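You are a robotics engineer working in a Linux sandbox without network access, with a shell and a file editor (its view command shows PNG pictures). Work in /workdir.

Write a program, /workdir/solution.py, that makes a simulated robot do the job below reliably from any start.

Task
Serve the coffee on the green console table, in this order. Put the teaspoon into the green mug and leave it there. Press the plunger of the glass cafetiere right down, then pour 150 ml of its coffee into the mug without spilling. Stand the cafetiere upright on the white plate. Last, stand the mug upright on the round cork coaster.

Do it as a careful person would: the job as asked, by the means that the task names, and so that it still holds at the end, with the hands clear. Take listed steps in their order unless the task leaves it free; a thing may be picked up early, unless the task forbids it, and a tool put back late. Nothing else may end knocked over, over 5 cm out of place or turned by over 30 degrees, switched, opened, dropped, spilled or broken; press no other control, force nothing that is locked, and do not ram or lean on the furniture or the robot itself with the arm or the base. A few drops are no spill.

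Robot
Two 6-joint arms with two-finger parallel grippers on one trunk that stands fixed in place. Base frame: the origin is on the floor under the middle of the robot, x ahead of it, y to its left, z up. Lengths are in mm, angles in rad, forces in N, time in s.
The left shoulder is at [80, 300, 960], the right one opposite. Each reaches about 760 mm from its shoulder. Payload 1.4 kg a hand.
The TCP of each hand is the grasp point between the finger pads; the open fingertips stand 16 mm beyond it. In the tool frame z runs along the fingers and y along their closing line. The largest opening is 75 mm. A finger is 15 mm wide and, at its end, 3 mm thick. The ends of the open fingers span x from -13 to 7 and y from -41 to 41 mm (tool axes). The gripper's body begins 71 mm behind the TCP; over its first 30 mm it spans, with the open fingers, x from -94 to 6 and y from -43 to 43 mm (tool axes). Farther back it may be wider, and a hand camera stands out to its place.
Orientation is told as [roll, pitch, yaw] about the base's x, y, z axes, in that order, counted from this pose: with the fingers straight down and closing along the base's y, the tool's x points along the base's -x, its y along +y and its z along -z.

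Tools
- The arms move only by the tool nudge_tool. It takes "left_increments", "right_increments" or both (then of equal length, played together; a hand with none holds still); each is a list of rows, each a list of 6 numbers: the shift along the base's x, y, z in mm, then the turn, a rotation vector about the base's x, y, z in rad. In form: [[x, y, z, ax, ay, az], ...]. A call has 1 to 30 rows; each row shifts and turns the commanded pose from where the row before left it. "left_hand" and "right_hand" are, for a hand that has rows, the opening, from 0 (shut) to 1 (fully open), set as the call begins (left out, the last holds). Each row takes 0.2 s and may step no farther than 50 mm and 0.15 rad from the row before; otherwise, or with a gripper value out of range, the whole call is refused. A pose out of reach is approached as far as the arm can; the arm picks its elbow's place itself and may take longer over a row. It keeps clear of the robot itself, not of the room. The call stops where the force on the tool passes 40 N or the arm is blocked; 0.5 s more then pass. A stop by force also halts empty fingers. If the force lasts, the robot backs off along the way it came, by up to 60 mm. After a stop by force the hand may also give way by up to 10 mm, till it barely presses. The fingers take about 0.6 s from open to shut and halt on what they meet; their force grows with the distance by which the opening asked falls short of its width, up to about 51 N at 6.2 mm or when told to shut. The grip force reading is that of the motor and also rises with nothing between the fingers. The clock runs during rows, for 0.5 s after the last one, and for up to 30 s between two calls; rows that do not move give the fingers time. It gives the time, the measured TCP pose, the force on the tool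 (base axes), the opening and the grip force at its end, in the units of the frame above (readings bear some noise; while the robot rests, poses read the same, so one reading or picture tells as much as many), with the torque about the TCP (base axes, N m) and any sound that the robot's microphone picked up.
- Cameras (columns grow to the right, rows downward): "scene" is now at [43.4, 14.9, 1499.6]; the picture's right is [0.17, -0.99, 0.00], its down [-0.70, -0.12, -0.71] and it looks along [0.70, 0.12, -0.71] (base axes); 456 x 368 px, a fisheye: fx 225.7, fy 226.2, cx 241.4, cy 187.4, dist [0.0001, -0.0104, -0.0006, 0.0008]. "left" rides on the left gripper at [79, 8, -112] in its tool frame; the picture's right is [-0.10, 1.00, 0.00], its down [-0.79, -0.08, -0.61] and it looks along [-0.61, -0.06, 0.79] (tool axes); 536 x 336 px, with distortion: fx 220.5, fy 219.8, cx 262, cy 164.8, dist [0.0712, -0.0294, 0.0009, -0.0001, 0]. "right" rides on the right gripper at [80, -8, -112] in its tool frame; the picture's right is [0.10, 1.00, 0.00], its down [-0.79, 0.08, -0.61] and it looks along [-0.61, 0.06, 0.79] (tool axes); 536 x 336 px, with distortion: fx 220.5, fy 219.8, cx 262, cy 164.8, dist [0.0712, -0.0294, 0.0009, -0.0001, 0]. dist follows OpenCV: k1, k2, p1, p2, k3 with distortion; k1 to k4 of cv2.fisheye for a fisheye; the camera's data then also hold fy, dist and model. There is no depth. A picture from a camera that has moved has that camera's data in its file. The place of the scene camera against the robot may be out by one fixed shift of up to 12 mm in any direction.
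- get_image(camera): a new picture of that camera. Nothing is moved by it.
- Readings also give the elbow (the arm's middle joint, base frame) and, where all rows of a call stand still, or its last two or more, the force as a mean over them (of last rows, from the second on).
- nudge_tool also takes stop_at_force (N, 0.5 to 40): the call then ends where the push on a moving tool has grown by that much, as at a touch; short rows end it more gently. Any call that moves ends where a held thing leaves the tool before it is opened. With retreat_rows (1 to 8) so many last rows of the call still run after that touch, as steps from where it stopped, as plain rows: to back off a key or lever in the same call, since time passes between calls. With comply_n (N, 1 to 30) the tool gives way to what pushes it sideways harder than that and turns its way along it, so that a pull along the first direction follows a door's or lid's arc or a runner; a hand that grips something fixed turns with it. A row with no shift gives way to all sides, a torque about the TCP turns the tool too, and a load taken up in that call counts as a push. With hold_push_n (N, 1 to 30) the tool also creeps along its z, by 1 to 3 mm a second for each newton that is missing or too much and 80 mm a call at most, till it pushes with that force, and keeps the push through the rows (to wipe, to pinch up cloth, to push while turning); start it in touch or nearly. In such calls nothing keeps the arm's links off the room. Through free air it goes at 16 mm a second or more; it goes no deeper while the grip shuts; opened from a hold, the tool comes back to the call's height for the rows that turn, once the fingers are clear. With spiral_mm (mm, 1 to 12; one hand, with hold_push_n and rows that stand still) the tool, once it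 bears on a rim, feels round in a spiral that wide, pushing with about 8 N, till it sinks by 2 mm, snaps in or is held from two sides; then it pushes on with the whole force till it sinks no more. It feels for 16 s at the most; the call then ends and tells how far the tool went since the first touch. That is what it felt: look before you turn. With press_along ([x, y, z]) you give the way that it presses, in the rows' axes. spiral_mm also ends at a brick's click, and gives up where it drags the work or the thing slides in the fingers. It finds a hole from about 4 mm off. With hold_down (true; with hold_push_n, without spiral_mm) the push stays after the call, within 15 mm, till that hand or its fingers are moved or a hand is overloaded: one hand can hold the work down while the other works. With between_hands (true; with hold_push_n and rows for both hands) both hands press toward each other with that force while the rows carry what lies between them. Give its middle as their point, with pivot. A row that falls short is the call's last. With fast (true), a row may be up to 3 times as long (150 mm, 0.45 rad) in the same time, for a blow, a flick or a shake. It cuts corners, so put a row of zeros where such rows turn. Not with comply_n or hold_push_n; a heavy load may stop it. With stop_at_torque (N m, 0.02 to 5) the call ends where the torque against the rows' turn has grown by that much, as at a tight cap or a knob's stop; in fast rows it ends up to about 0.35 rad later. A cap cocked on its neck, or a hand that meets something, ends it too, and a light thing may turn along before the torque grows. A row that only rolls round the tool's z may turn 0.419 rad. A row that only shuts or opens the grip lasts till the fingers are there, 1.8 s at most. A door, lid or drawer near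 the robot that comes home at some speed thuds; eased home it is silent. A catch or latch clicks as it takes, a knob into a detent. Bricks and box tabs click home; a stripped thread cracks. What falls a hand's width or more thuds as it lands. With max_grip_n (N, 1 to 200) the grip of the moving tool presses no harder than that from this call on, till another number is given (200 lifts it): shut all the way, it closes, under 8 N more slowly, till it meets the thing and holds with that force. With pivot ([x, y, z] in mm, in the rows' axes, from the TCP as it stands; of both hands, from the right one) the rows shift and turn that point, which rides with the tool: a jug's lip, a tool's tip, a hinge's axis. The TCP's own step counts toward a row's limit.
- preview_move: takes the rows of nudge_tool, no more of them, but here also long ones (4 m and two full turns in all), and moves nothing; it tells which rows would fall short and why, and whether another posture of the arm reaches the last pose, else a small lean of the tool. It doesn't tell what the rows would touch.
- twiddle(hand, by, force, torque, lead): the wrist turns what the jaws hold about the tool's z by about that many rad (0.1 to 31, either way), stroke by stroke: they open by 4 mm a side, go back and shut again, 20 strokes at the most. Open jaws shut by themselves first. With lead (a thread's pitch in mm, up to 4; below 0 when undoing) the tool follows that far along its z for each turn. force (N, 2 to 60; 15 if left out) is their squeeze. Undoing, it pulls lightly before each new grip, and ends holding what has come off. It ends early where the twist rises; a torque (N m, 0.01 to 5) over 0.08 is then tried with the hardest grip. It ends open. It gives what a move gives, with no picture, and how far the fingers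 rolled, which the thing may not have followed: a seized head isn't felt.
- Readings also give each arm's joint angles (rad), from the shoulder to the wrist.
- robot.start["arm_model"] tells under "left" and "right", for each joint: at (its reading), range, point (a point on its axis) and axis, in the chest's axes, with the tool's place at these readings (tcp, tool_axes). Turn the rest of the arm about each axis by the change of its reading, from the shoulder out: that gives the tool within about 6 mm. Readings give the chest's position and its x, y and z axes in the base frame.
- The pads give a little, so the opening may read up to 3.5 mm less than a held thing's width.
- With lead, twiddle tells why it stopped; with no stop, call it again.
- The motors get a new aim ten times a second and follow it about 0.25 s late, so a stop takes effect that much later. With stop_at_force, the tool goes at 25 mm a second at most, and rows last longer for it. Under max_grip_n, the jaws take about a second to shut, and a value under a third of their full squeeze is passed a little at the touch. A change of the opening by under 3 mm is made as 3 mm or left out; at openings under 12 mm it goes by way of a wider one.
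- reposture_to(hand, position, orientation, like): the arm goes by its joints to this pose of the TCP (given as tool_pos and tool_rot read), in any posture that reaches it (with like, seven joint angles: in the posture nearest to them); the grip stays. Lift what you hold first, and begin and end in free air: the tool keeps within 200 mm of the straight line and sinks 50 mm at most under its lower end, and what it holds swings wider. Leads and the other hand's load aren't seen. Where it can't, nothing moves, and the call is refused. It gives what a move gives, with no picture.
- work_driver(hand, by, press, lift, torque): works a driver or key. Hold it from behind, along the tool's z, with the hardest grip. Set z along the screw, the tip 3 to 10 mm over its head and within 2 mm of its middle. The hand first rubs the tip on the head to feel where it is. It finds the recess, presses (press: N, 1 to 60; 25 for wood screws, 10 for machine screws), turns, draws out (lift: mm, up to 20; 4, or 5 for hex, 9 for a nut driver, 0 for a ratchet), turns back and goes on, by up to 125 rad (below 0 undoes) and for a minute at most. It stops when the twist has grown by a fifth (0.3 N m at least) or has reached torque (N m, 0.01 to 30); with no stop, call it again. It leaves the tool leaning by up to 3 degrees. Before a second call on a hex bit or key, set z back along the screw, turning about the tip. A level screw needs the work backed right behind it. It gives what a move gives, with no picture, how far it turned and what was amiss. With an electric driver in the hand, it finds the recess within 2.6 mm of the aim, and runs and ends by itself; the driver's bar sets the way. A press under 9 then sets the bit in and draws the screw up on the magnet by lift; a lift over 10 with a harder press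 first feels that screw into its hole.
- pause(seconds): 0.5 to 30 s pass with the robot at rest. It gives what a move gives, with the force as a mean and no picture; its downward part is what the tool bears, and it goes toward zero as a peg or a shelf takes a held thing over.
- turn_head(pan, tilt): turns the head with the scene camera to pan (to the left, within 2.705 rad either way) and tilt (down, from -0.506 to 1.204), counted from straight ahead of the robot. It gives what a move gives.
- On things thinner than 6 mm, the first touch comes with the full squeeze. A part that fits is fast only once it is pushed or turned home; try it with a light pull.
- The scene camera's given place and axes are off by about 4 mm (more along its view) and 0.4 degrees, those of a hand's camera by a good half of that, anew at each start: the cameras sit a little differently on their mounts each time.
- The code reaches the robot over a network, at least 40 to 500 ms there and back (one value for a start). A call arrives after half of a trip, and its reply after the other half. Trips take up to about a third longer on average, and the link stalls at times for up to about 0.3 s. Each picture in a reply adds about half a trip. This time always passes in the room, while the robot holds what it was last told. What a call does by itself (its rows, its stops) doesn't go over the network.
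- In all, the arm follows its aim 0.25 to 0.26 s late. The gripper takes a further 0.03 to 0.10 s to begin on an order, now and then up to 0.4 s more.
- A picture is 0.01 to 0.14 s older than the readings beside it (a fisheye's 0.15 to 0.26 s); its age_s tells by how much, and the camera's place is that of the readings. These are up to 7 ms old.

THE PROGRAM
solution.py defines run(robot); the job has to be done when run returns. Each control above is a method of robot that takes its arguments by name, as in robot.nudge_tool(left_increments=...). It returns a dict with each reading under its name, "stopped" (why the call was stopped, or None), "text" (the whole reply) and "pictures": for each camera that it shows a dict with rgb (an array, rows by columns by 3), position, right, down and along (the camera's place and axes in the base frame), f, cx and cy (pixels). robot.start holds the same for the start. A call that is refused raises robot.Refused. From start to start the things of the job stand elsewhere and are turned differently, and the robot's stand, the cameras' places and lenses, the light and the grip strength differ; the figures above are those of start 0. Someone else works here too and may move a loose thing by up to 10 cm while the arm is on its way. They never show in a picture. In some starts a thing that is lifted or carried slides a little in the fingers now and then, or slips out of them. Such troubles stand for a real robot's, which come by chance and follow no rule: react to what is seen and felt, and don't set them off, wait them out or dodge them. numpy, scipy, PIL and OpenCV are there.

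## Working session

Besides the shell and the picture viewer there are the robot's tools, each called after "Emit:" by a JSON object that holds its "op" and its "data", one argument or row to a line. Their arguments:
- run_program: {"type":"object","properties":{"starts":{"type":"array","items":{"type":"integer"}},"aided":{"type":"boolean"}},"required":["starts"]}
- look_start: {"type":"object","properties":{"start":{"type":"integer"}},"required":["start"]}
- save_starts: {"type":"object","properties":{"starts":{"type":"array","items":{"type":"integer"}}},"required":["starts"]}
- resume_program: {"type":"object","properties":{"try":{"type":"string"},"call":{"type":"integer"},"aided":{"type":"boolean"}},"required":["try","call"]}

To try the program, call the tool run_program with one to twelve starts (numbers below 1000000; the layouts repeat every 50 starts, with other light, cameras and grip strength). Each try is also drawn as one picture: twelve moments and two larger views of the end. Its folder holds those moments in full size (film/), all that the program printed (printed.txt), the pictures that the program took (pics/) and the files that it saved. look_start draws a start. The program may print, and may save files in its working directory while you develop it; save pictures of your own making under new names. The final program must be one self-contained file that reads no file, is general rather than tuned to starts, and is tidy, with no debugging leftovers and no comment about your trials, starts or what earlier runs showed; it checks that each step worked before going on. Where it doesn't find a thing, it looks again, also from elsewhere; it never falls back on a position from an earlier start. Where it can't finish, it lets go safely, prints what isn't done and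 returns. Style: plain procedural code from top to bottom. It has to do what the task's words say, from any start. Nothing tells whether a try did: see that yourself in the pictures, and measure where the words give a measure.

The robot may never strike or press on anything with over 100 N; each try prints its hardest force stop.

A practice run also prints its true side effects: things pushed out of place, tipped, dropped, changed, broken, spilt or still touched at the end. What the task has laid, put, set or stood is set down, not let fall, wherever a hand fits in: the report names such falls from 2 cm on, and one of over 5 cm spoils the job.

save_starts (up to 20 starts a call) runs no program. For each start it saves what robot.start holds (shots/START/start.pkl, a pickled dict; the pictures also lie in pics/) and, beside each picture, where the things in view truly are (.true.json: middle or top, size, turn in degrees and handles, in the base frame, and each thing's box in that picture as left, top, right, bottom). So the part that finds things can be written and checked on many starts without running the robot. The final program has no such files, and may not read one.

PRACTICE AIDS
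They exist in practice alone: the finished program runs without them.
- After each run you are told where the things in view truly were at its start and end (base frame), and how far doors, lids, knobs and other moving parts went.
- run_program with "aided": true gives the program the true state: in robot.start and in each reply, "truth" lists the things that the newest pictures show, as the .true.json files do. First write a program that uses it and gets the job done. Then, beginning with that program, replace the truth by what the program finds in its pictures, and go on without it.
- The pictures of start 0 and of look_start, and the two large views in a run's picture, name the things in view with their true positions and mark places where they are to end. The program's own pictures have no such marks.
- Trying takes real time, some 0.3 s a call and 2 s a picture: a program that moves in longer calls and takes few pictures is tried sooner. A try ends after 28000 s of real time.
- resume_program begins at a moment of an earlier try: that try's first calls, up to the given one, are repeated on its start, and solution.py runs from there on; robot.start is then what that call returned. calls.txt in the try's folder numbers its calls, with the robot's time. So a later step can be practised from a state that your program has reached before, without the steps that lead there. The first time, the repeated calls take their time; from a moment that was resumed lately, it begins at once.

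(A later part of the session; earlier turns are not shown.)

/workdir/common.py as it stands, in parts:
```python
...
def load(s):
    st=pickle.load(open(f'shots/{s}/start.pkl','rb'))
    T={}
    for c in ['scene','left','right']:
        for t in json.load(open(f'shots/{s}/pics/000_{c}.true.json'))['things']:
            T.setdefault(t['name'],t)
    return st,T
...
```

View /workdir/v/a.png

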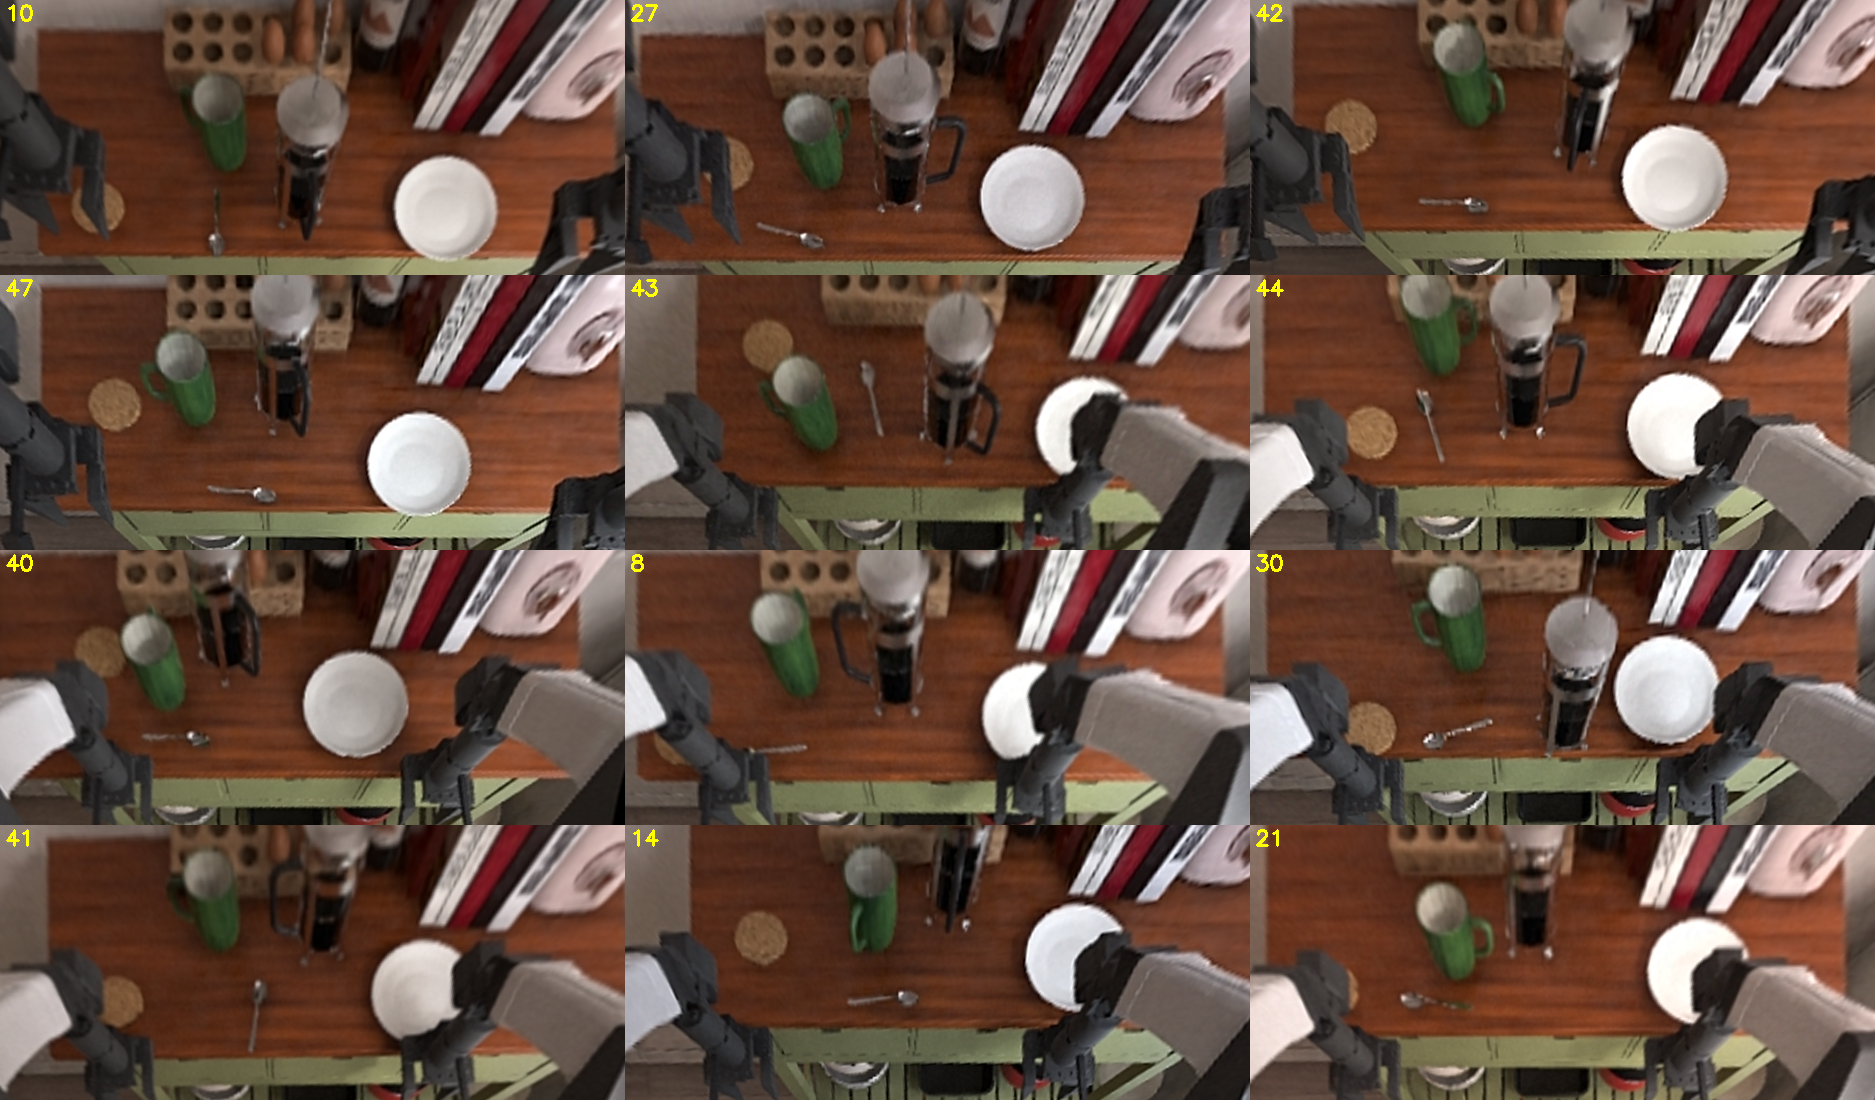

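```bash
cd /workdir; cat > kin0.py <<'E'
from common import *
from scipy.spatial.transform import Rotation as Rot
np.set_printoptions(precision=3,suppress=True,linewidth=150)
def fk_pts(m,q):
    R=np.eye(3);p=np.zeros(3);pts=[];axs=[]
    for i in range(7):
        a=np.array(m['axis'][i]);c=np.array(m['point'][i])
        pts.append(R@c+p);axs.append(R@a)
        if np.linalg.norm(a)<.5: continue
        Ri=Rot.from_rotvec(a/np.linalg.norm(a)*(q[i]-m['at'][i])).as_matrix()
        p=p+R@(c-Ri@c);R=R@Ri
    return np.array(pts),np.array(axs),R@np.array(m['tcp'])+p,R@np.array(m['tool_axes']).T
for s in [0,10]:
  st,T=load(s)
  for h in ['left','right']:
    m=st['arm_model'][h]
    pts,ax,p,R=fk_pts(m,[0,0,0,0,0,np.pi/2,0])
    print(h);print(np.hstack([pts,ax]));print(p);print(R)
E
python3 kin0.py
```

```text
left
[[ 60.    300.    -40.9     0.      0.     -1.   ]
 [ 80.    299.956   0.      0.      1.      0.   ]
 [ 80.    299.956   0.      0.      0.      0.   ]
 [ 79.99  299.951 263.986   0.      1.     -0.   ]
 [ 19.979 300.011 509.058   0.      1.     -0.   ]
 [-19.481 300.019 583.054  -1.      0.     -0.   ]
 [ 20.068 300.011 618.268   0.     -0.     -1.   ]]
[ 63.979 300.034 749.346]
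[[ 1.  0. -0.]
 [-0.  1.  0.]
 [ 0. -0.  1.]]
right
[[  60.    -300.     -40.9      0.       0.       1.   ]
 [  80.014 -299.942   -0.       0.       1.       0.   ]
 [  80.014 -299.942   -0.       0.       0.       0.   ]
 [  80.045 -299.944  264.05     0.       1.       0.   ]
 [  20.14  -299.945  509.103    0.       1.       0.   ]
 [ -19.33  -300.005  583.062    1.      -0.      -0.   ]
 [  20.183 -300.047  618.404    0.       0.       1.   ]]
[  64.192 -300.007  749.308]
[[ 1. -0.  0.]
 [ 0.  1.  0.]
 [-0.  0.  1.]]
left
[[ 60.    300.    -40.9     0.      0.     -1.   ]
 [ 80.    300.002   0.     -0.      1.      0.   ]
 [ 80.    300.002   0.      0.      0.      0.   ]
 [ 79.961 299.994 264.027  -0.      1.      0.   ]
 [ 20.027 299.983 509.054  -0.      1.     -0.   ]
 [-19.47  299.986 583.024  -1.     -0.      0.   ]
 [ 19.97  299.976 618.358   0.     -0.     -1.   ]]
[ 64.058 300.014 749.367]
[[ 1.  0. -0.]
 [ 0.  1.  0.]
 [ 0.  0.  1.]]
right
[[  60.    -300.     -40.9      0.       0.       1.   ]
 [  79.961 -300.003    0.      -0.       1.       0.   ]
 [  79.961 -300.003    0.       0.       0.       0.   ]
 [  80.043 -299.974  263.975   -0.       1.       0.   ]
 [  19.985 -300.028  508.905   -0.       1.      -0.   ]
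 [ -19.573 -300.059  582.976    1.       0.       0.   ]
 [  19.913 -299.983  618.209   -0.      -0.       1.   ]]
[  63.936 -299.958  749.207]
[[ 1. -0. -0.]
 [ 0.  1. -0.]
 [ 0.  0.  1.]]
```

```bash
cd /workdir
cat > lib0.py <<'E'
import numpy as np
import cv2
from scipy.spatial.transform import Rotation as Rot
np.set_printoptions(precision=3, suppress=True, linewidth=170)
DOWN = np.diag([-1.0, 1.0, -1.0])
SIDE = {"left": 1.0, "right": -1.0}
def rot(axis, a):
    return Rot.from_euler(axis, a).as_matrix()
def aim(yaw, pitch, roll=0.0):
    """degrees; pitch down from level"""
    return rot('z', np.radians(yaw)) @ rot('y', np.radians(90 + pitch)) @ rot('z', np.radians(roll))
def ik(hand, p, R):
    W = p - R @ np.array([44.0, 0, 166.3]) - np.array([60.0, 300 * SIDE[hand], 960.0])
    a1 = np.arctan2(W[1], W[0])
    Q = rot('z', -a1) @ R
    phi = np.arctan2(Q[0, 2], Q[2, 2]) % (2 * np.pi)
    a5 = -np.arcsin(np.clip(Q[1, 2], -1, 1))
    a6 = np.arctan2(Q[1, 0], Q[1, 1])
    r = np.hypot(W[0], W[1]) - 20 - 74 * np.sin(phi)
    h = W[2] - 74 * np.cos(phi)
    d = np.hypot(r, h)
    c = (d * d - 264 ** 2 - 252.3 ** 2) / (2 * 264 * 252.3)
    e = np.arccos(np.clip(c, -1, 1))
    q2 = np.arctan2(r, h) - np.arctan2(252.3 * np.sin(e), 264 + 252.3 * np.cos(e))
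    q3 = e + 0.2401
    return np.array([a1, q2, q3, phi - q2 - q3, a5, a6]), d
def pose(r, hand):
    return np.array(r[hand + '_tool_pos'], float), Rot.from_euler('xyz', r[hand + '_tool_rot']).as_matrix() @ DOWN
def rows_between(p0, R0, p1, R1, step=45.0, turn=0.14):
    w = Rot.from_matrix(R1 @ R0.T).as_rotvec()
    n = int(max(1, np.ceil(np.linalg.norm(p1 - p0) / step), np.ceil(np.linalg.norm(w) / turn)))
    return [list(map(float, np.r_[(p1 - p0) / n, w / n]))] * n
E
cat > e1.py <<'E'
import pickle,os,time
def run(robot):
    r=robot.start
    print(os.getcwd(), os.listdir('.'), [a for a in dir(robot) if not a.startswith('__')])
    T={t['name']:t for t in (r['truth']['things'] if isinstance(r['truth'],dict) else r['truth'])}
    print(r['truth'])
    cmd={h:pose(r,h) for h in SIDE}
    def go(h,p,R,**k):
        p=np.array(p,float)
        print('ik',ik(h,p,R))
        rows=rows_between(*cmd[h],p,R)
        t=time.time()
        r=robot.nudge_tool(**{h+'_increments':rows},**k)
        cmd[h]=(p,R)
        q=pose(r,h)
        print(h,len(rows),'t',r['time'],'real',time.time()-t,'err',q[0]-p,Rot.from_matrix(q[1]@R.T).as_rotvec(),r['stopped'],list(r.get('pictures',{})),r[h+'_joint angles'],r[h+'_force'])
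        return r
    r=go('right',cmd['right'][0]+[-30,0,120],cmd['right'][1])
    print(r['text'])
    r=go('left',cmd['left'][0]+[-30,0,120],cmd['left'][1])
    r=go('right',[400,-250,1080],aim(30,40))
    r=go('left',[430,250,1080],aim(-30,40))
    r=go('right',[470,-130,1080],aim(30,45))
    r=robot.get_image(camera='right'); print(r['text'])
    r=go('right',[540,-200,1060],aim(50,35))
    r=robot.get_image(camera='right')
    r=go('right',[470,-150,1100],aim(20,30,90))
    r=robot.get_image(camera='right')
    r=go('right',[400,-250,1080],aim(30,40))
    r=go('left',[480,70,1080],aim(-35,45))
    r=robot.get_image(camera='left')
    r=go('left',[540,200,1100],aim(-15,30,90))
    r=robot.get_image(camera='left')
    r=go('left',[390,100,1000],aim(-30,75))
    r=robot.get_image(camera='left')
    r=robot.get_image(camera='scene')
    print(robot.preview_move(right_increments=[[400,0,0,0,0,0]]))
    print(robot.pause(seconds=1)['text'])
E
cat lib0.py e1.py > solution.py
```

```text
(no output)
```

Emit:
{"op": "run_program", "data": {
  "starts": [0],
  "aided": true
}}

```text
start 0: the program ran to its end; ended at 26 s after 20 calls; force stops 0; side effects: none; picture: runs/005_start0/film.png
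truly, at the start (base frame, mm): teaspoon middle [416.0, 47.0, 919.0], turned 84.0 degrees; green mug middle [620.0, 174.0, 962.0], turned -12.0 degrees; cafetiere plunger middle [584.0, -28.0, 1115.0], slid to 0.2 (shut 0.0, open 118.0); cafetiere middle [586.0, -56.0, 996.0], turned -86.0 degrees; side plate middle [484.0, -310.0, 922.0], turned -84.0 degrees; coaster middle [450.0, 291.0, 915.0], turned -129.0 degrees; right console drawer middle [547.0, -457.0, 808.0], slid to 0.0 (shut 0.0, open 270.0); left console drawer middle [547.0, 176.0, 808.0], slid to 0.0 (shut 0.0, open 270.0); middle console drawer middle [547.0, -140.0, 808.0], slid to 0.0 (shut 0.0, open 270.0); blender dial middle [641.0, -568.0, 986.0], turned to 0.0 degrees (shut 0.0, open 90.0); colander middle [590.0, 195.0, 604.0], turned -145.0 degrees; mixing bowl middle [590.0, 195.0, 578.0], turned -180.0 degrees
truly, at the end (base frame, mm): teaspoon middle [416.0, 47.0, 919.0], turned 84.0 degrees; green mug middle [620.0, 174.0, 962.0], turned -12.0 degrees; cafetiere plunger middle [584.0, -28.0, 1115.0], slid to 0.2 (shut 0.0, open 118.0); cafetiere middle [586.0, -56.0, 996.0], turned -86.0 degrees; side plate middle [484.0, -310.0, 922.0], turned -84.0 degrees; coaster middle [450.0, 291.0, 915.0], turned -129.0 degrees; cafetiere lid middle [584.0, -28.0, 1094.0], turned -86.0 degrees; left console drawer middle [547.0, 176.0, 808.0], slid to 0.0 (shut 0.0, open 270.0); middle console drawer middle [547.0, -140.0, 808.0], slid to 0.0 (shut 0.0, open 270.0); cream cookbook middle [738.0, -299.0, 1039.0], turned -180.0 degrees; white cookbook middle [737.0, -326.0, 1041.0], turned -180.0 degrees; red cookbook middle [734.0, -360.0, 1051.0], turned -180.0 degrees; egg middle [735.0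, -3.0, 968.0], turned 180.0 degrees; recipe notebook middle [757.0, -272.0, 1014.0], turned -180.0 degrees; black cookbook middle [732.0, -400.0, 1058.0], turned -180.0 degrees; right console drawer middle [547.0, -457.0, 808.0], slid to 0.0 (shut 0.0, open 270.0)
truly, parts that move: cafetiere plunger slides from 0 (shut) to 118 (open) mm: 0.2 at the start, 0.2 to 0.2 on the way, 0.2 at the end; right console drawer slides from 0 (shut) to 270 (open) mm: 0 at the start, 0 to 0 on the way, 0 at the end; left console drawer slides from 0 (shut) to 270 (open) mm: 0 at the start, 0 to 0 on the way, 0 at the end; middle console drawer slides from 0 (shut) to 270 (open) mm: 0 at the start, 0 to 0 on the way, 0 at the end; blender dial turns from 0 (shut) to 90 (open) degrees: 0 at the start, 0 to 0 on the way, 0 at the end
.0], 'size': [100.0, 100.0, 6.0], 'yaw': -129.0, 'tilt': 0, 'foot_top_z': [912.0, 918.0]}, {'name': 'cafetiere lid', 'centre': [584.0, -28.0, 1094.0], 'size': [98.0, 98.0, 27.0], 'yaw': -86.0, 'tilt': 0, 'foot_top_z': [1080.0, 1107.0]}, {'name': 'left console drawer', 'centre': [547.0, 176.0, 808.0], 'handles': [[415.0, 197.0, 851.0]], 'moves': 'slides', 'axis': [-1.0, 0.0, 0.0], 'now': 0.0, 'shut_open': [0.0, 270.0]}, {'name': 'middle console drawer', 'centre': [547.0, -140.0, 808.0], 'handles': [[415.0, -140.0, 851.0]], 'moves': 'slides', 'axis': [-1.0, 0.0, 0.0], 'now': 0.0, 'shut_open': [0.0, 270.0]}, {'name': 'cream cookbook', 'centre': [738.0, -299.0, 1039.0], 'size': [190.0, 26.0, 255.0], 'yaw': -180.0, 'tilt': 0, 'foot_top_z': [912.0, 1167.0]}, {'name': 'white cookbook', 'centre': [737.0, -326.0, 1041.0], 'size': [192.0, 22.0, 258.0], 'yaw': -180.0, 'tilt': 0, 'foot_top_z': [912.0, 1170.0]}, {'name': 'red cookbook', 'centre': [734.0, -360.0, 1051.0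], 'size': [200.0, 40.0, 278.0], 'yaw': -180.0, 'tilt': 0, 'foot_top_z': [912.0, 1190.0]}, {'name': 'egg', 'centre': [735.0, -3.0, 968.0], 'size': [43.0, 43.0, 57.0], 'yaw': 180.0, 'tilt': 0, 'foot_top_z': [939.0, 996.0]}, {'name': 'recipe notebook', 'centre': [757.0, -272.0, 1014.0], 'size': [125.0, 22.0, 205.0], 'yaw': -180.0, 'tilt': 0, 'foot_top_z': [912.0, 1117.0]}, {'name': 'black cookbook', 'centre': [732.0, -400.0, 1058.0], 'size': [200.0, 34.0, 292.0], 'yaw': -180.0, 'tilt': 0, 'foot_top_z': [912.0, 1204.0]}, {'name': 'right console drawer', 'centre': [547.0, -457.0, 808.0], 'handles': [[415.0, -457.0, 851.0]], 'moves': 'slides', 'axis': [-1.0, 0.0, 0.0], 'now': 0.0, 'shut_open': [0.0, 270.0]}], 'pictures': {}}
time: 25.9
left_tool_pos: [391.4, 101.2, 1002.3]
left_tool_rot: [0.007, -0.272, -0.522]
left_force: [-3.0, 2.4, 0.0]
left_mean force: [-2.13, 1.63, -0.71]
left_torque: [0.0, -0.04, -0.02]
left_finger_gap: 75.0
left_gripper_force: 0.1
left_joint angles: [0.543, 0.368, 0.0, 1.286, 1.215, 1.583, 0.019]
left_elbow: [158.0, 241.1, 1205.9]
right_tool_pos: [401.1, -249.4, 1078.0]
right_tool_rot: [0.007, -0.867, 0.517]
right_force: [1.0, 1.1, -1.6]
right_mean force: [0.58, 0.7, -1.58]
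right_torque: [-0.02, 0.0, -0.04]
right_finger_gap: 75.0
right_gripper_force: 0.1
right_joint angles: [0.003, -0.241, 0.0, 1.834, 0.752, 1.18, -0.351]
right_elbow: [17.2, -300.0, 1216.0]
chest position: [-0.0, -0.0, 960.0]
chest axes: [[1.0, 0.0, 0.0], [0.0, 1.0, 0.0], [0.0, 0.0, 1.0]]
head pan, tilt: [0.166, 0.785]
```

```bash
cd /workdir/runs/005_start0; ls . pics film; cut -c1-420 printed.txt | head -70; cat calls.txt | cut -c1-150
```

```text
.:
calls.txt
film
film.png
pics
printed.txt
solution.py

film:
00_0s.png
01_0s.png
02_7s.png
03_7s.png
04_13s.png
05_13s.png
06_21s.png
07_21s.png
08_24s.png
09_24s.png
10_26s.png
11_26s.png

pics:
000_left.json
000_left.png
000_right.json
000_right.png
000_scene.json
000_scene.png
007_right.json
007_right.png
009_right.json
009_right.png
012_right.json
012_right.png
015_left.json
015_left.png
018_left.json
018_left.png
020_left.json
020_left.png
021_scene.json
021_scene.png
/workdir/runs/005_start0 ['.link', 'solution.py', 'printed.txt', 'pics'] ['Refused', '_answer', '_n', 'start']
[{'name': 'teaspoon', 'centre': [416.0, 47.0, 919.0], 'size': [140.0, 29.0, 14.0], 'yaw': 84.0, 'tilt': 0, 'foot_top_z': [912.0, 926.0], 'handles': [[414.0, 28.0, 919.0]]}, {'name': 'green mug', 'centre': [620.0, 174.0, 962.0], 'size': [127.0, 86.0, 100.0], 'yaw': -12.0, 'tilt': 0, 'foot_top_z': [912.0, 1012.0], 'handles': [[674.0, 163.0, 972.0]]}, {'name': 'cafetiere plunger', 'centre': [584.0, -28.0, 1115.0], 'hand
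ik (array([-0.302, -0.052,  1.779,  1.411,  0.006, -0.313]), np.float64(370.95957745729584))
right 3 t 1.2 real 1.0691146850585938 err [-0.5  0.1 -4.4] [ 0.003  0.01  -0.004] None [] [-0.302, -0.044, 0.0, 1.791, 1.403, 1.578, -0.309] [-0.1, 0.9, -4.0]
time: 1.2
left_tool_pos: [302.2, 298.9, 891.9]
left_tool_rot: [-0.003, 0.012, -0.009]
left_force: [0.3, -0.8, -0.6]
left_torque: [0.03, 0.03, 0.0]
left_finger_gap: 75.0
left_gripper_force: 0.1
left_joint angles: [0.003, 0.129, 0.0, 2.049, 0.977, 1.567, -0.005]
left_elbow: [114.2, 300.0, 1221.8]
right_tool_pos: [262.0, -378.3, 1000.0]
right_tool_rot: [-0.004, 0.009, 0.007]
right_force: [-0.1, 0.9, -4.0]
right_torque: [-0.02, -0.04, -0.08]
right_finger_gap: 75.0
right_gripper_force: 0.0
right_joint angles: [-0.302, -0.044, 0.0, 1.791, 1.403, 1.578, -0.309]
right_elbow: [68.1, -302.0, 1224.0]
right joints allow a turn about the tool's z of: [2.618, -1.745]
chest position: [-0.0, -0.0, 960.0]
chest axes: [[1.0, 0.0, 0.0], [0.0, 1.0, 0.0], [0.0, 0.0, 1.0]]
head pan, tilt: [0.166, 0.785]
ik (array([-0.003, -0.044,  1.744,  1.454,  0.003,  0.006]), np.float64(377.18927890549486))
left 3 t 2.4 real 1.1126315593719482 err [-1.2  0.9 -3.7] [0.    0.011 0.002] None [] [0.0, -0.04, 0.0, 1.756, 1.449, 1.567, -0.007] [-1.0, -0.2, -4.2]
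ik (array([ 0.002, -0.249,  1.835,  0.754, -0.392, -0.354]), np.float64(360.7578052014228))
right 8 t 4.6 real 1.8236815929412842 err [-0.2 -2.2 -0.5] [-0.003  0.008 -0.007] None [] [-0.002, -0.244, 0.0, 1.829, 0.763, 1.185, -0.354] [-0.9, 0.0, 0.5]
ik (array([-0.002, -0.137,  1.747,  0.731,  0.392,  0.354]), np.float64(376.70796489500066))
left 8 t 6.8 real 1.6723945140838623 err [ 0.3 -1.  -1.3] [0.001 0.014 0.006] None [] [0.007, -0.127, 0.0, 1.737, 0.742, 1.187, -0.346] [4.1, -0.9, 3.5]
ik (array([ 0.362,  0.157,  1.411,  0.795, -0.114, -0.115]), np.float64(430.40569994693686))
right 4 t 8.1 real 1.5479423999786377 err [-1.7 -0.3  1. ] [ 0.004 -0.01   0.01 ] None [] [0.361, 0.143, 0.0, 1.428, 0.782, 1.45, -0.124] [-7.0, -2.8, -6.0]
taken
ik (array([ 0.037,  0.34 ,  1.328,  0.71 , -0.653, -0.566]), np.float64(441.85467910384904))
right 3 t 9.5 real 1.1427333354949951 err [-2.  -0.9  1.8] [ 0.001 -0.006 -0.005] None [] [0.035, 0.326, 0.0, 1.344, 0.7, 0.92, -0.562] [-8.5, 0.9, -4.7]
ik (array([ 0.202, -0.154,  1.967,  0.286, -0.127,  1.497]), np.float64(335.71719314055014))
right 14 t 13.0 real 2.779292106628418 err [ 3.4 -0.4  1.1] [-0.002 -0.01   0.004] None [] [0.199, -0.145, 0.0, 1.96, 0.276, 1.44, 1.491] [3.8, 1.0, 2.2]
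ik (array([ 0.002, -0.249,  1.835,  0.754, -0.392, -0.354]), np.float64(360.7578052014228))
right 13 t 16.3 real 2.6657798290252686 err [ 0.8  1.1 -2.5] [0.001 0.007 0.001] None [] [0.005, -0.241, 0.0, 1.836, 0.752, 1.18, -0.351] [2.8, 1.2, -0.6]
ik (array([-0.477,  0.301,  1.232,  0.827,  0.095,  0.095]), np.float64(454.0933357700093))
left 5 t 17.9 real 1.3153841495513916 err [-2.   0.7  0.7] [-0.002 -0.005 -0.006] None [] [0.476, 0.288, 0.0, 1.25, 0.819, 1.473, -0.099] [-7.7, 4.8, -5.8]
ik (array([-0.309,  0.036,  1.789,  0.27 , -0.041,  1.547]), np.float64(369.1161754349093))
left 10 t 20.6 real 2.2035908699035645 err [ 1.1 -0.8 -4. ] [-0.002  0.013  0.006] None [] [0.311, 0.049, 0.0, 1.782, 0.279, 1.614, -1.539] [0.0, -1.1, -0.5]
ik (array([-0.545,  0.375,  1.285,  1.22 , -0.006, -0.021]), np.float64(447.4570847557026))
left 11 t 23.8 real 2.5650157928466797 err [1.5 0.9 2.5] [-0.002 -0.013  0.001] None [] [0.543, 0.368, 0.0, 1.286, 1.213, 1.583, 0.019] [-6.0, 3.7, -3.9]
{'stopped': None, 'text': "right hand would fall short: row 1 (row 1: the arm can't take that pose from this posture; short by 171.0 mm and 0.0 rad; no clear posture reaches the last pose from here)", 'right hand would fall short': "row 1 (row 1: the arm can't take that pose from this posture; short by 171.0 mm and 0.0 rad; no clear posture reaches the last pose from here)", 'truth': [{'name': 'teaspoon', 'centre': [
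time: 25.9
left_tool_pos: [391.4, 101.2, 1002.3]
left_tool_rot: [0.007, -0.272, -0.522]
left_force: [-3.0, 2.4, 0.0]
left_mean force: [-2.13, 1.63, -0.71]
left_torque: [0.0, -0.04, -0.02]
left_finger_gap: 75.0
left_gripper_force: 0.1
left_joint angles: [0.543, 0.368, 0.0, 1.286, 1.215, 1.583, 0.019]
left_elbow: [158.0, 241.1, 1205.9]
right_tool_pos: [401.1, -249.4, 1078.0]
right_tool_rot: [0.007, -0.867, 0.517]
right_force: [1.0, 1.1, -1.6]
right_mean force: [0.58, 0.7, -1.58]
right_torque: [-0.02, 0.0, -0.04]
right_finger_gap: 75.0
right_gripper_force: 0.1
right_joint angles: [0.003, -0.241, 0.0, 1.834, 0.752, 1.18, -0.351]
right_elbow: [17.2, -300.0, 1216.0]
chest position: [-0.0, -0.0, 960.0]
chest axes: [[1.0, 0.0, 0.0], [0.0, 1.0, 0.0], [0.0, 0.0, 1.0]]
head pan, tilt: [0.166, 0.785]
1 1.2 s nudge_tool
2 2.4 s nudge_tool
3 4.6 s nudge_tool
4 6.8 s nudge_tool
5 8.1 s nudge_tool
6 8.2 s get_image
7 9.5 s nudge_tool
8 9.6 s get_image
9 13.0 s nudge_tool
10 13.1 s get_image
11 16.3 s nudge_tool
12 17.9 s nudge_tool
13 18.0 s get_image
14 20.6 s nudge_tool
15 20.7 s get_image
16 23.8 s nudge_tool
17 23.8 s get_image
18 24.0 s get_image
19 24.3 s preview_move
20 25.9 s pause
```

```bash
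cd /workdir; cat > mont.py <<'E'
import sys,cv2,numpy as np,glob
# mont.py out scale cols files...
out,sc,cols=sys.argv[1],float(sys.argv[2]),int(sys.argv[3])
ims=[]
for f in sys.argv[4:]:
    im=cv2.imread(f); im=cv2.resize(im,None,fx=sc,fy=sc,interpolation=cv2.INTER_CUBIC if sc>1 else cv2.INTER_AREA)
    cv2.putText(im,f.split('/')[-1][:-4],(4,16),0,0.5,(0,255,255),1); ims.append(im)
H=max(i.shape[0] for i in ims);W=max(i.shape[1] for i in ims)
ims=[np.pad(i,((0,H-i.shape[0]),(0,W-i.shape[1]),(0,0))) for i in ims]
while len(ims)%cols: ims.append(ims[0]*0)
cv2.imwrite(out,np.vstack([np.hstack(ims[i:i+cols]) for i in range(0,len(ims),cols)]))
E
python3 mont.py v/a.png 1.6 2 runs/005_start0/pics/{007_right,009_right,012_right,015_left,018_left,020_left}.png; python3 -c "
import cv2;print(cv2.imread('/workdir/runs/005_start0/film.png').shape,cv2.imread('/workdir/runs/005_start0/film/04_13s.png').shape)"
```

```text
(1000, 1280, 3) (400, 640, 3)
```

View /workdir/v/a.png

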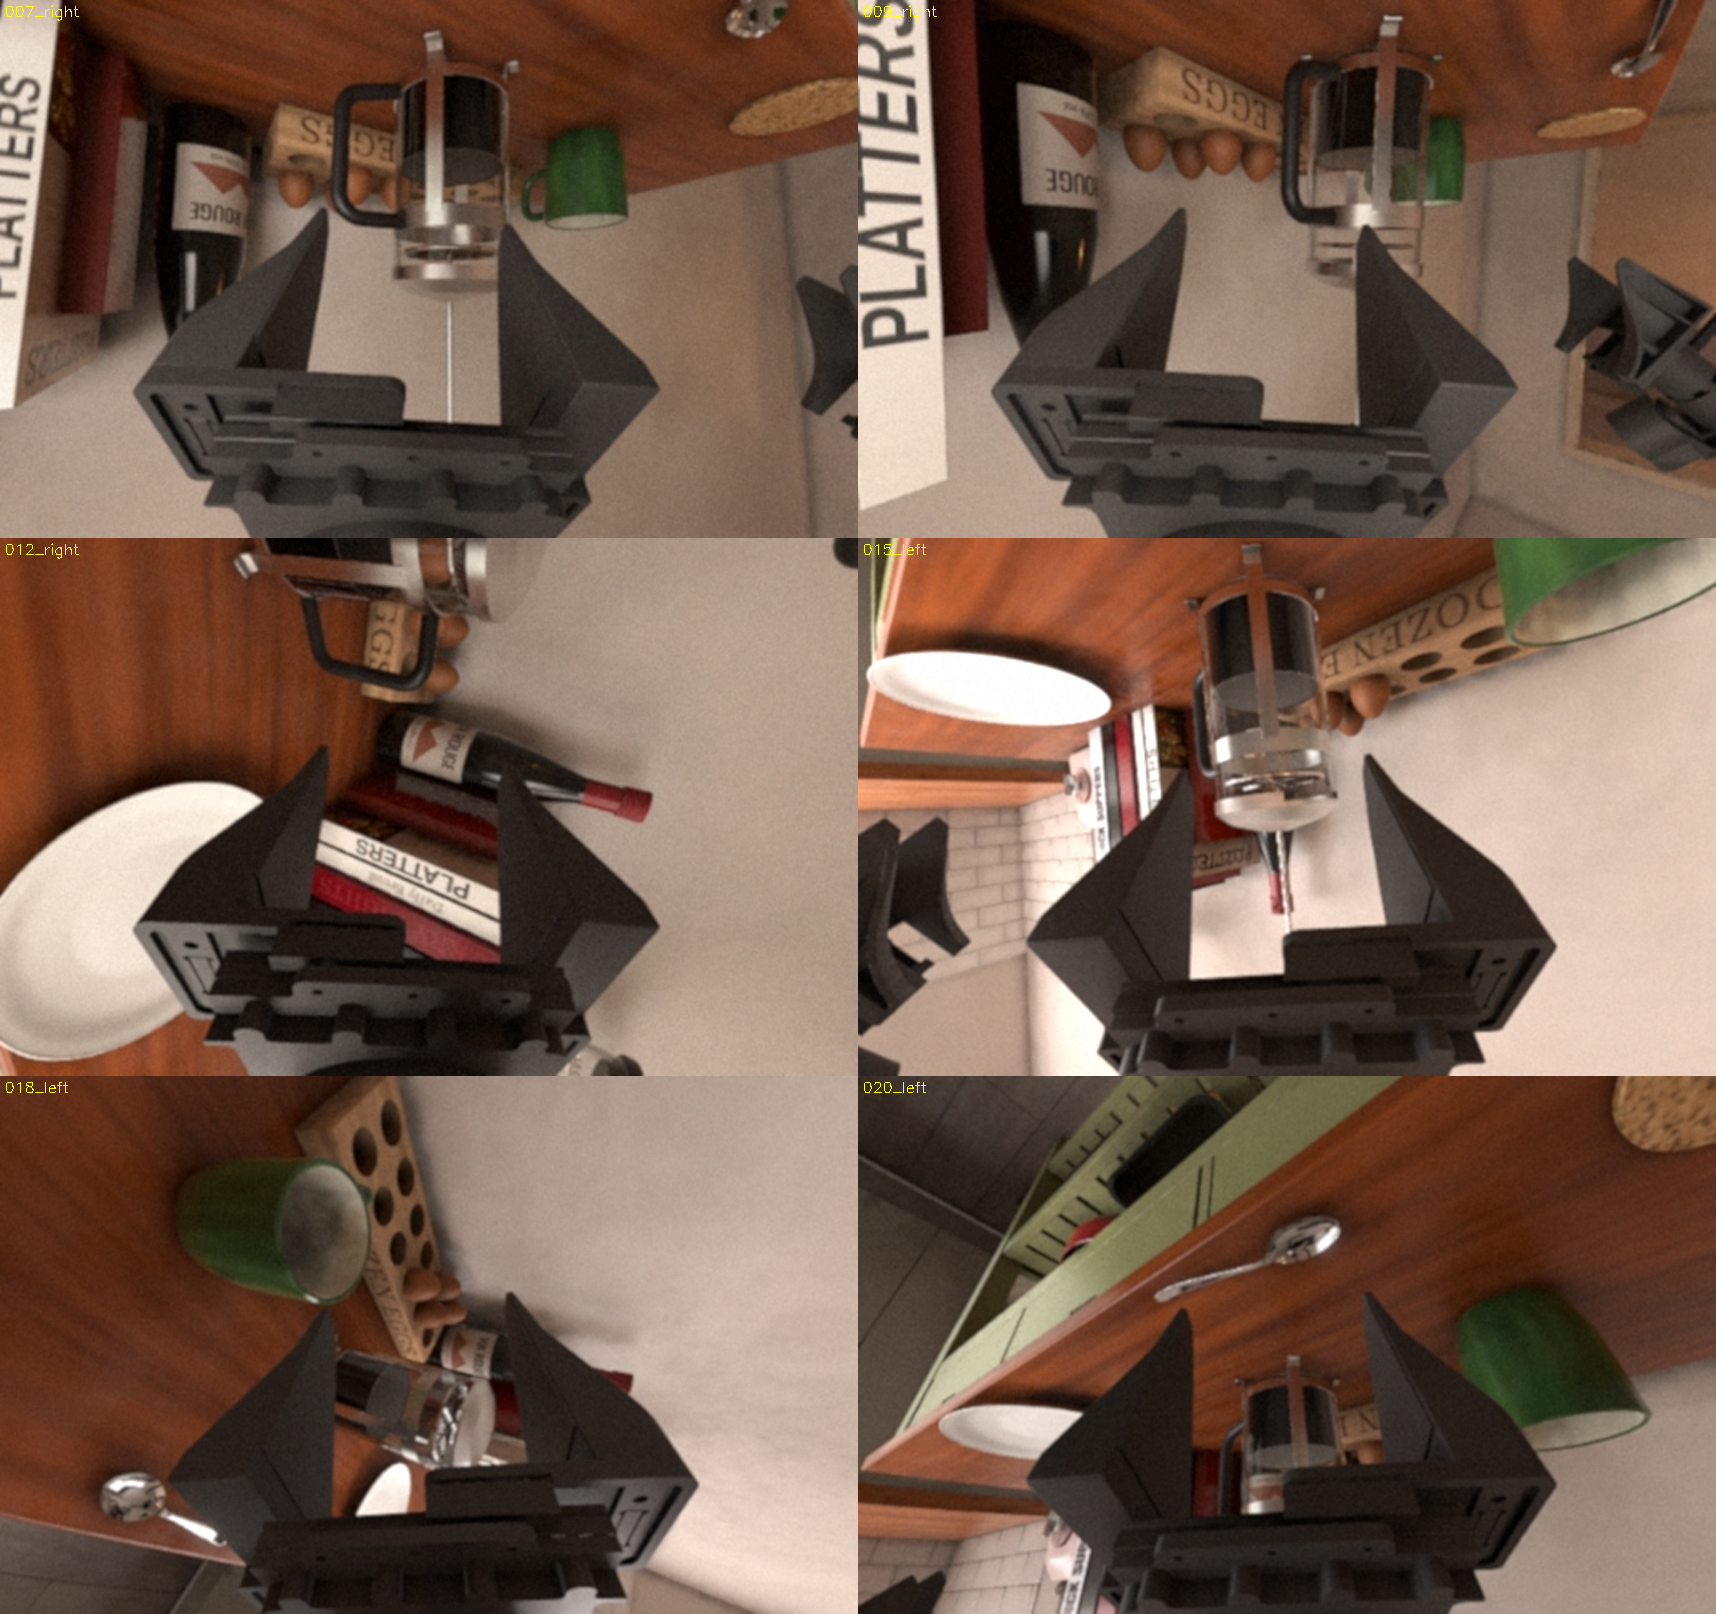

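View /workdir/runs/005_start0/film.png

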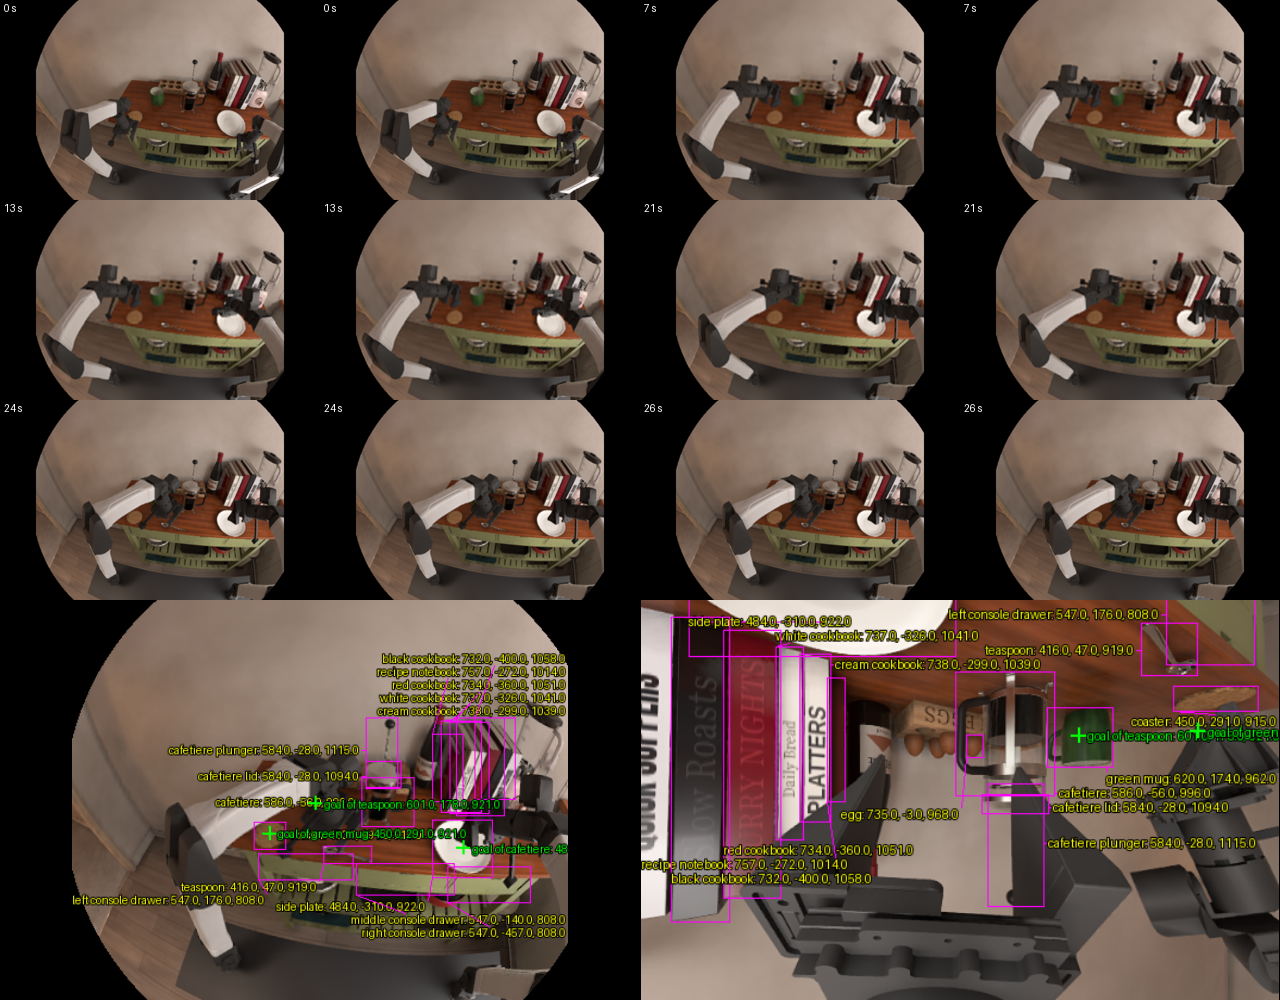

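```bash
cd /workdir
cat > e1.py <<'E'
def run(robot):
    r=robot.start
    cmd={h:pose(r,h) for h in SIDE}
    def go(h,p,R,**k):
        p=np.array(p,float)
        rows=rows_between(*cmd[h],p,R)
        r=robot.nudge_tool(**{h+'_increments':rows},**k)
        cmd[h]=(p,R)
        q=pose(r,h)
        print(h,len(rows),'t',r['time'],'err',q[0]-p,Rot.from_matrix(q[1]@R.T).as_rotvec(),r['stopped'],r[h+'_tool_pos'],r[h+'_tool_rot'],[l for l in r['text'].split('\n') if 'allow' in l])
        return r
    r=go('right',cmd['right'][0]+[-30,0,120],cmd['right'][1])
    r=go('left',cmd['left'][0]+[-30,0,120],cmd['left'][1])
    r=go('left',[380,120,1200],aim(-75,25))
    r=go('right',[460,-90,1150],aim(15,0))
    robot.get_image(camera='left')
    r=go('right',[460,-90,1150],aim(15,0),right_hand=0)
    robot.get_image(camera='left');robot.get_image(camera='right')
    r=go('right',[460,-90,1150],aim(15,0,90))
    robot.get_image(camera='left')
    r=go('right',[460,-90,1150],aim(15,0,-90),right_hand=1)
    robot.get_image(camera='left');robot.get_image(camera='scene')
    r=go('right',[400,-250,1080],aim(30,40))
    r=go('left',[480,130,1130],aim(-45,30))
    robot.get_image(camera='left')
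    r=go('left',[550,80,1130],aim(-70,35))
    robot.get_image(camera='left')
    r=go('left',[550,60,1170],aim(-60,35))
    robot.get_image(camera='left')
    r=go('left',[380,220,1100],aim(-10,45))
    r=go('right',[520,-100,1020],aim(30,45))
    robot.get_image(camera='right')
E
cat lib0.py e1.py > solution.py
```

```text
(no output)
```

Emit:
{"op": "run_program", "data": {
  "starts": [0]
}}

```text
start 0: the program ran to its end; ended at 29 s after 23 calls; force stops 0; side effects: none; picture: runs/006_start0/film.png
truly, at the start (base frame, mm): teaspoon middle [416.0, 47.0, 919.0], turned 84.0 degrees; green mug middle [620.0, 174.0, 962.0], turned -12.0 degrees; cafetiere plunger middle [584.0, -28.0, 1115.0], slid to 0.2 (shut 0.0, open 118.0); cafetiere middle [586.0, -56.0, 996.0], turned -86.0 degrees; side plate middle [484.0, -310.0, 922.0], turned -84.0 degrees; coaster middle [450.0, 291.0, 915.0], turned -129.0 degrees; right console drawer middle [547.0, -457.0, 808.0], slid to 0.0 (shut 0.0, open 270.0); left console drawer middle [547.0, 176.0, 808.0], slid to 0.0 (shut 0.0, open 270.0); middle console drawer middle [547.0, -140.0, 808.0], slid to 0.0 (shut 0.0, open 270.0); blender dial middle [641.0, -568.0, 986.0], turned to 0.0 degrees (shut 0.0, open 90.0); colander middle [590.0, 195.0, 604.0], turned -145.0 degrees; mixing bowl middle [590.0, 195.0, 578.0], turned -180.0 degrees
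truly, at the end (base frame, mm): teaspoon middle [416.0, 47.0, 919.0], turned 84.0 degrees; green mug middle [620.0, 174.0, 962.0], turned -12.0 degrees; cafetiere plunger middle [584.0, -28.0, 1115.0], slid to 0.2 (shut 0.0, open 118.0); cafetiere middle [586.0, -56.0, 996.0], turned -86.0 degrees; side plate middle [484.0, -310.0, 922.0], turned -84.0 degrees; coaster middle [450.0, 291.0, 915.0], turned -129.0 degrees; cafetiere lid middle [584.0, -28.0, 1094.0], turned -86.0 degrees; middle console drawer middle [547.0, -140.0, 808.0], slid to 0.0 (shut 0.0, open 270.0); egg middle [735.0, -58.0, 968.0], turned 180.0 degrees; egg middle [735.0, -3.0, 968.0], turned 180.0 degrees; egg middle [789.0, -113.0, 968.0], turned -180.0 degrees; egg middle [789.0, -58.0, 968.0], turned -180.0 degrees; wine bottle middle [785.0, -205.0, 1072.0], turned -130.0 degrees; egg rack middle [762.0, 25.0, 933.0], turned -180.0 degrees; recipe notebook middle [757.0, -272.0, 1014.0], turned -180.0 degrees; cream cookbook middle [738.0, -299.0, 1039.0], turned -180.0 degrees
truly, parts that move: cafetiere plunger slides from 0 (shut) to 118 (open) mm: 0.2 at the start, 0.2 to 0.2 on the way, 0.2 at the end; right console drawer slides from 0 (shut) to 270 (open) mm: 0 at the start, 0 to 0 on the way, 0 at the end; left console drawer slides from 0 (shut) to 270 (open) mm: 0 at the start, 0 to 0 on the way, 0 at the end; middle console drawer slides from 0 (shut) to 270 (open) mm: 0 at the start, 0 to 0 on the way, 0 at the end; blender dial turns from 0 (shut) to 90 (open) degrees: 0 at the start, 0 to 0 on the way, 0 at the end
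right 3 t 1.2 err [-0.6  0.7 -4.6] [ 0.003  0.01  -0.004] None [261.9, -377.7, 999.8] [-0.004, 0.009, 0.007] ["right joints allow a turn about the tool's z of: [2.618, -1.745]"]
left 3 t 2.4 err [-1.2  0.9 -3.7] [0.    0.011 0.002] None [271.1, 300.0, 1008.2] [-0.003, 0.023, -0.007] ["left joints allow a turn about the tool's z of: [2.094, -2.094]"]
left 12 t 5.4 err [-2.7  2.2 -2.6] [0.01  0.018 0.012] None [377.3, 122.2, 1197.4] [-0.035, -1.12, -1.265] ["left joints allow a turn about the tool's z of: [1.222, -2.967]"]
right 12 t 8.5 err [-1.  -1.6  4.8] [ 0.007 -0.005  0.002] None [459.0, -91.6, 1154.8] [2.407, -1.562, -2.143] ["right joints allow a turn about the tool's z of: [1.92, -1.92]"]
right 1 t 9.8 err [-1.1 -1.4  4.7] [ 0.008 -0.004  0.002] None [458.9, -91.4, 1154.7] [2.337, -1.562, -2.073] ["right joints allow a turn about the tool's z of: [1.92, -1.92]"]
right 12 t 13.0 err [-0.3 -0.4  3.4] [-0.008 -0.005 -0.002] None [459.7, -90.4, 1153.4] [1.574, -0.009, -1.311] ["right joints allow a turn about the tool's z of: [0.349, -3.491]"]
right 23 t 18.4 err [ 0.1 -1.5  4.3] [ 0.012 -0.002  0.003] None [460.1, -91.5, 1154.3] [-1.576, -0.011, 1.836] ["right joints allow a turn about the tool's z of: [3.491, -0.349]"]
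right 12 t 21.6 err [ 0.7  0.1 -1.1] [-0.002 -0.008  0.003] None [400.7, -249.9, 1078.9] [-0.009, -0.878, 0.534] ["right joints allow a turn about the tool's z of: [2.443, -1.745]"]
left 4 t 23.0 err [-2.1  1.1  5.5] [ 0.001 -0.005  0.001] None [477.9, 131.1, 1135.5] [0.009, -1.05, -0.792] ["left joints allow a turn about the tool's z of: [1.745, -2.443]"]
left 4 t 24.6 err [-12.3  10.6  -5.9] [-0.008  0.01   0.091] None [537.7, 90.6, 1124.1] [-0.021, -0.963, -1.114] ["left joints allow a turn about the tool's z of: [1.396, 0.0]"]
left 2 t 25.5 err [-13.3  24.9 -53. ] [ 0.002  0.067 -0.033] None [536.7, 84.9, 1117.0] [-0.096, -0.923, -1.003] ["left joints allow a turn about the tool's z of: [1.396, 0.0]"]
left 7 t 27.7 err [-10.   21.4 -23.2] [-0.01  -0.038 -0.045] None [370.0, 241.4, 1076.8] [-0.004, -0.825, -0.217] ["left joints allow a turn about the tool's z of: [2.094, -2.094]"]
right 5 t 29.2 err [-0.6 -2.3  1.6] [ 0.001 -0.004  0.005] None [519.4, -102.3, 1021.6] [-0.002, -0.789, 0.53] ["right joints allow a turn about the tool's z of: [2.094, -1.92]"]
```

```bash
cd /workdir; ls runs/006_start0/pics | grep png; python3 mont.py v/a.png 1.6 2 $(ls runs/006_start0/pics/*.png | grep -v 000_ | grep -v scene | head -8)
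```

```text
000_left.png
000_right.png
000_scene.png
006_left.png
008_left.png
009_right.png
012_left.png
015_left.png
016_scene.png
019_left.png
022_left.png
024_left.png
027_right.png
```

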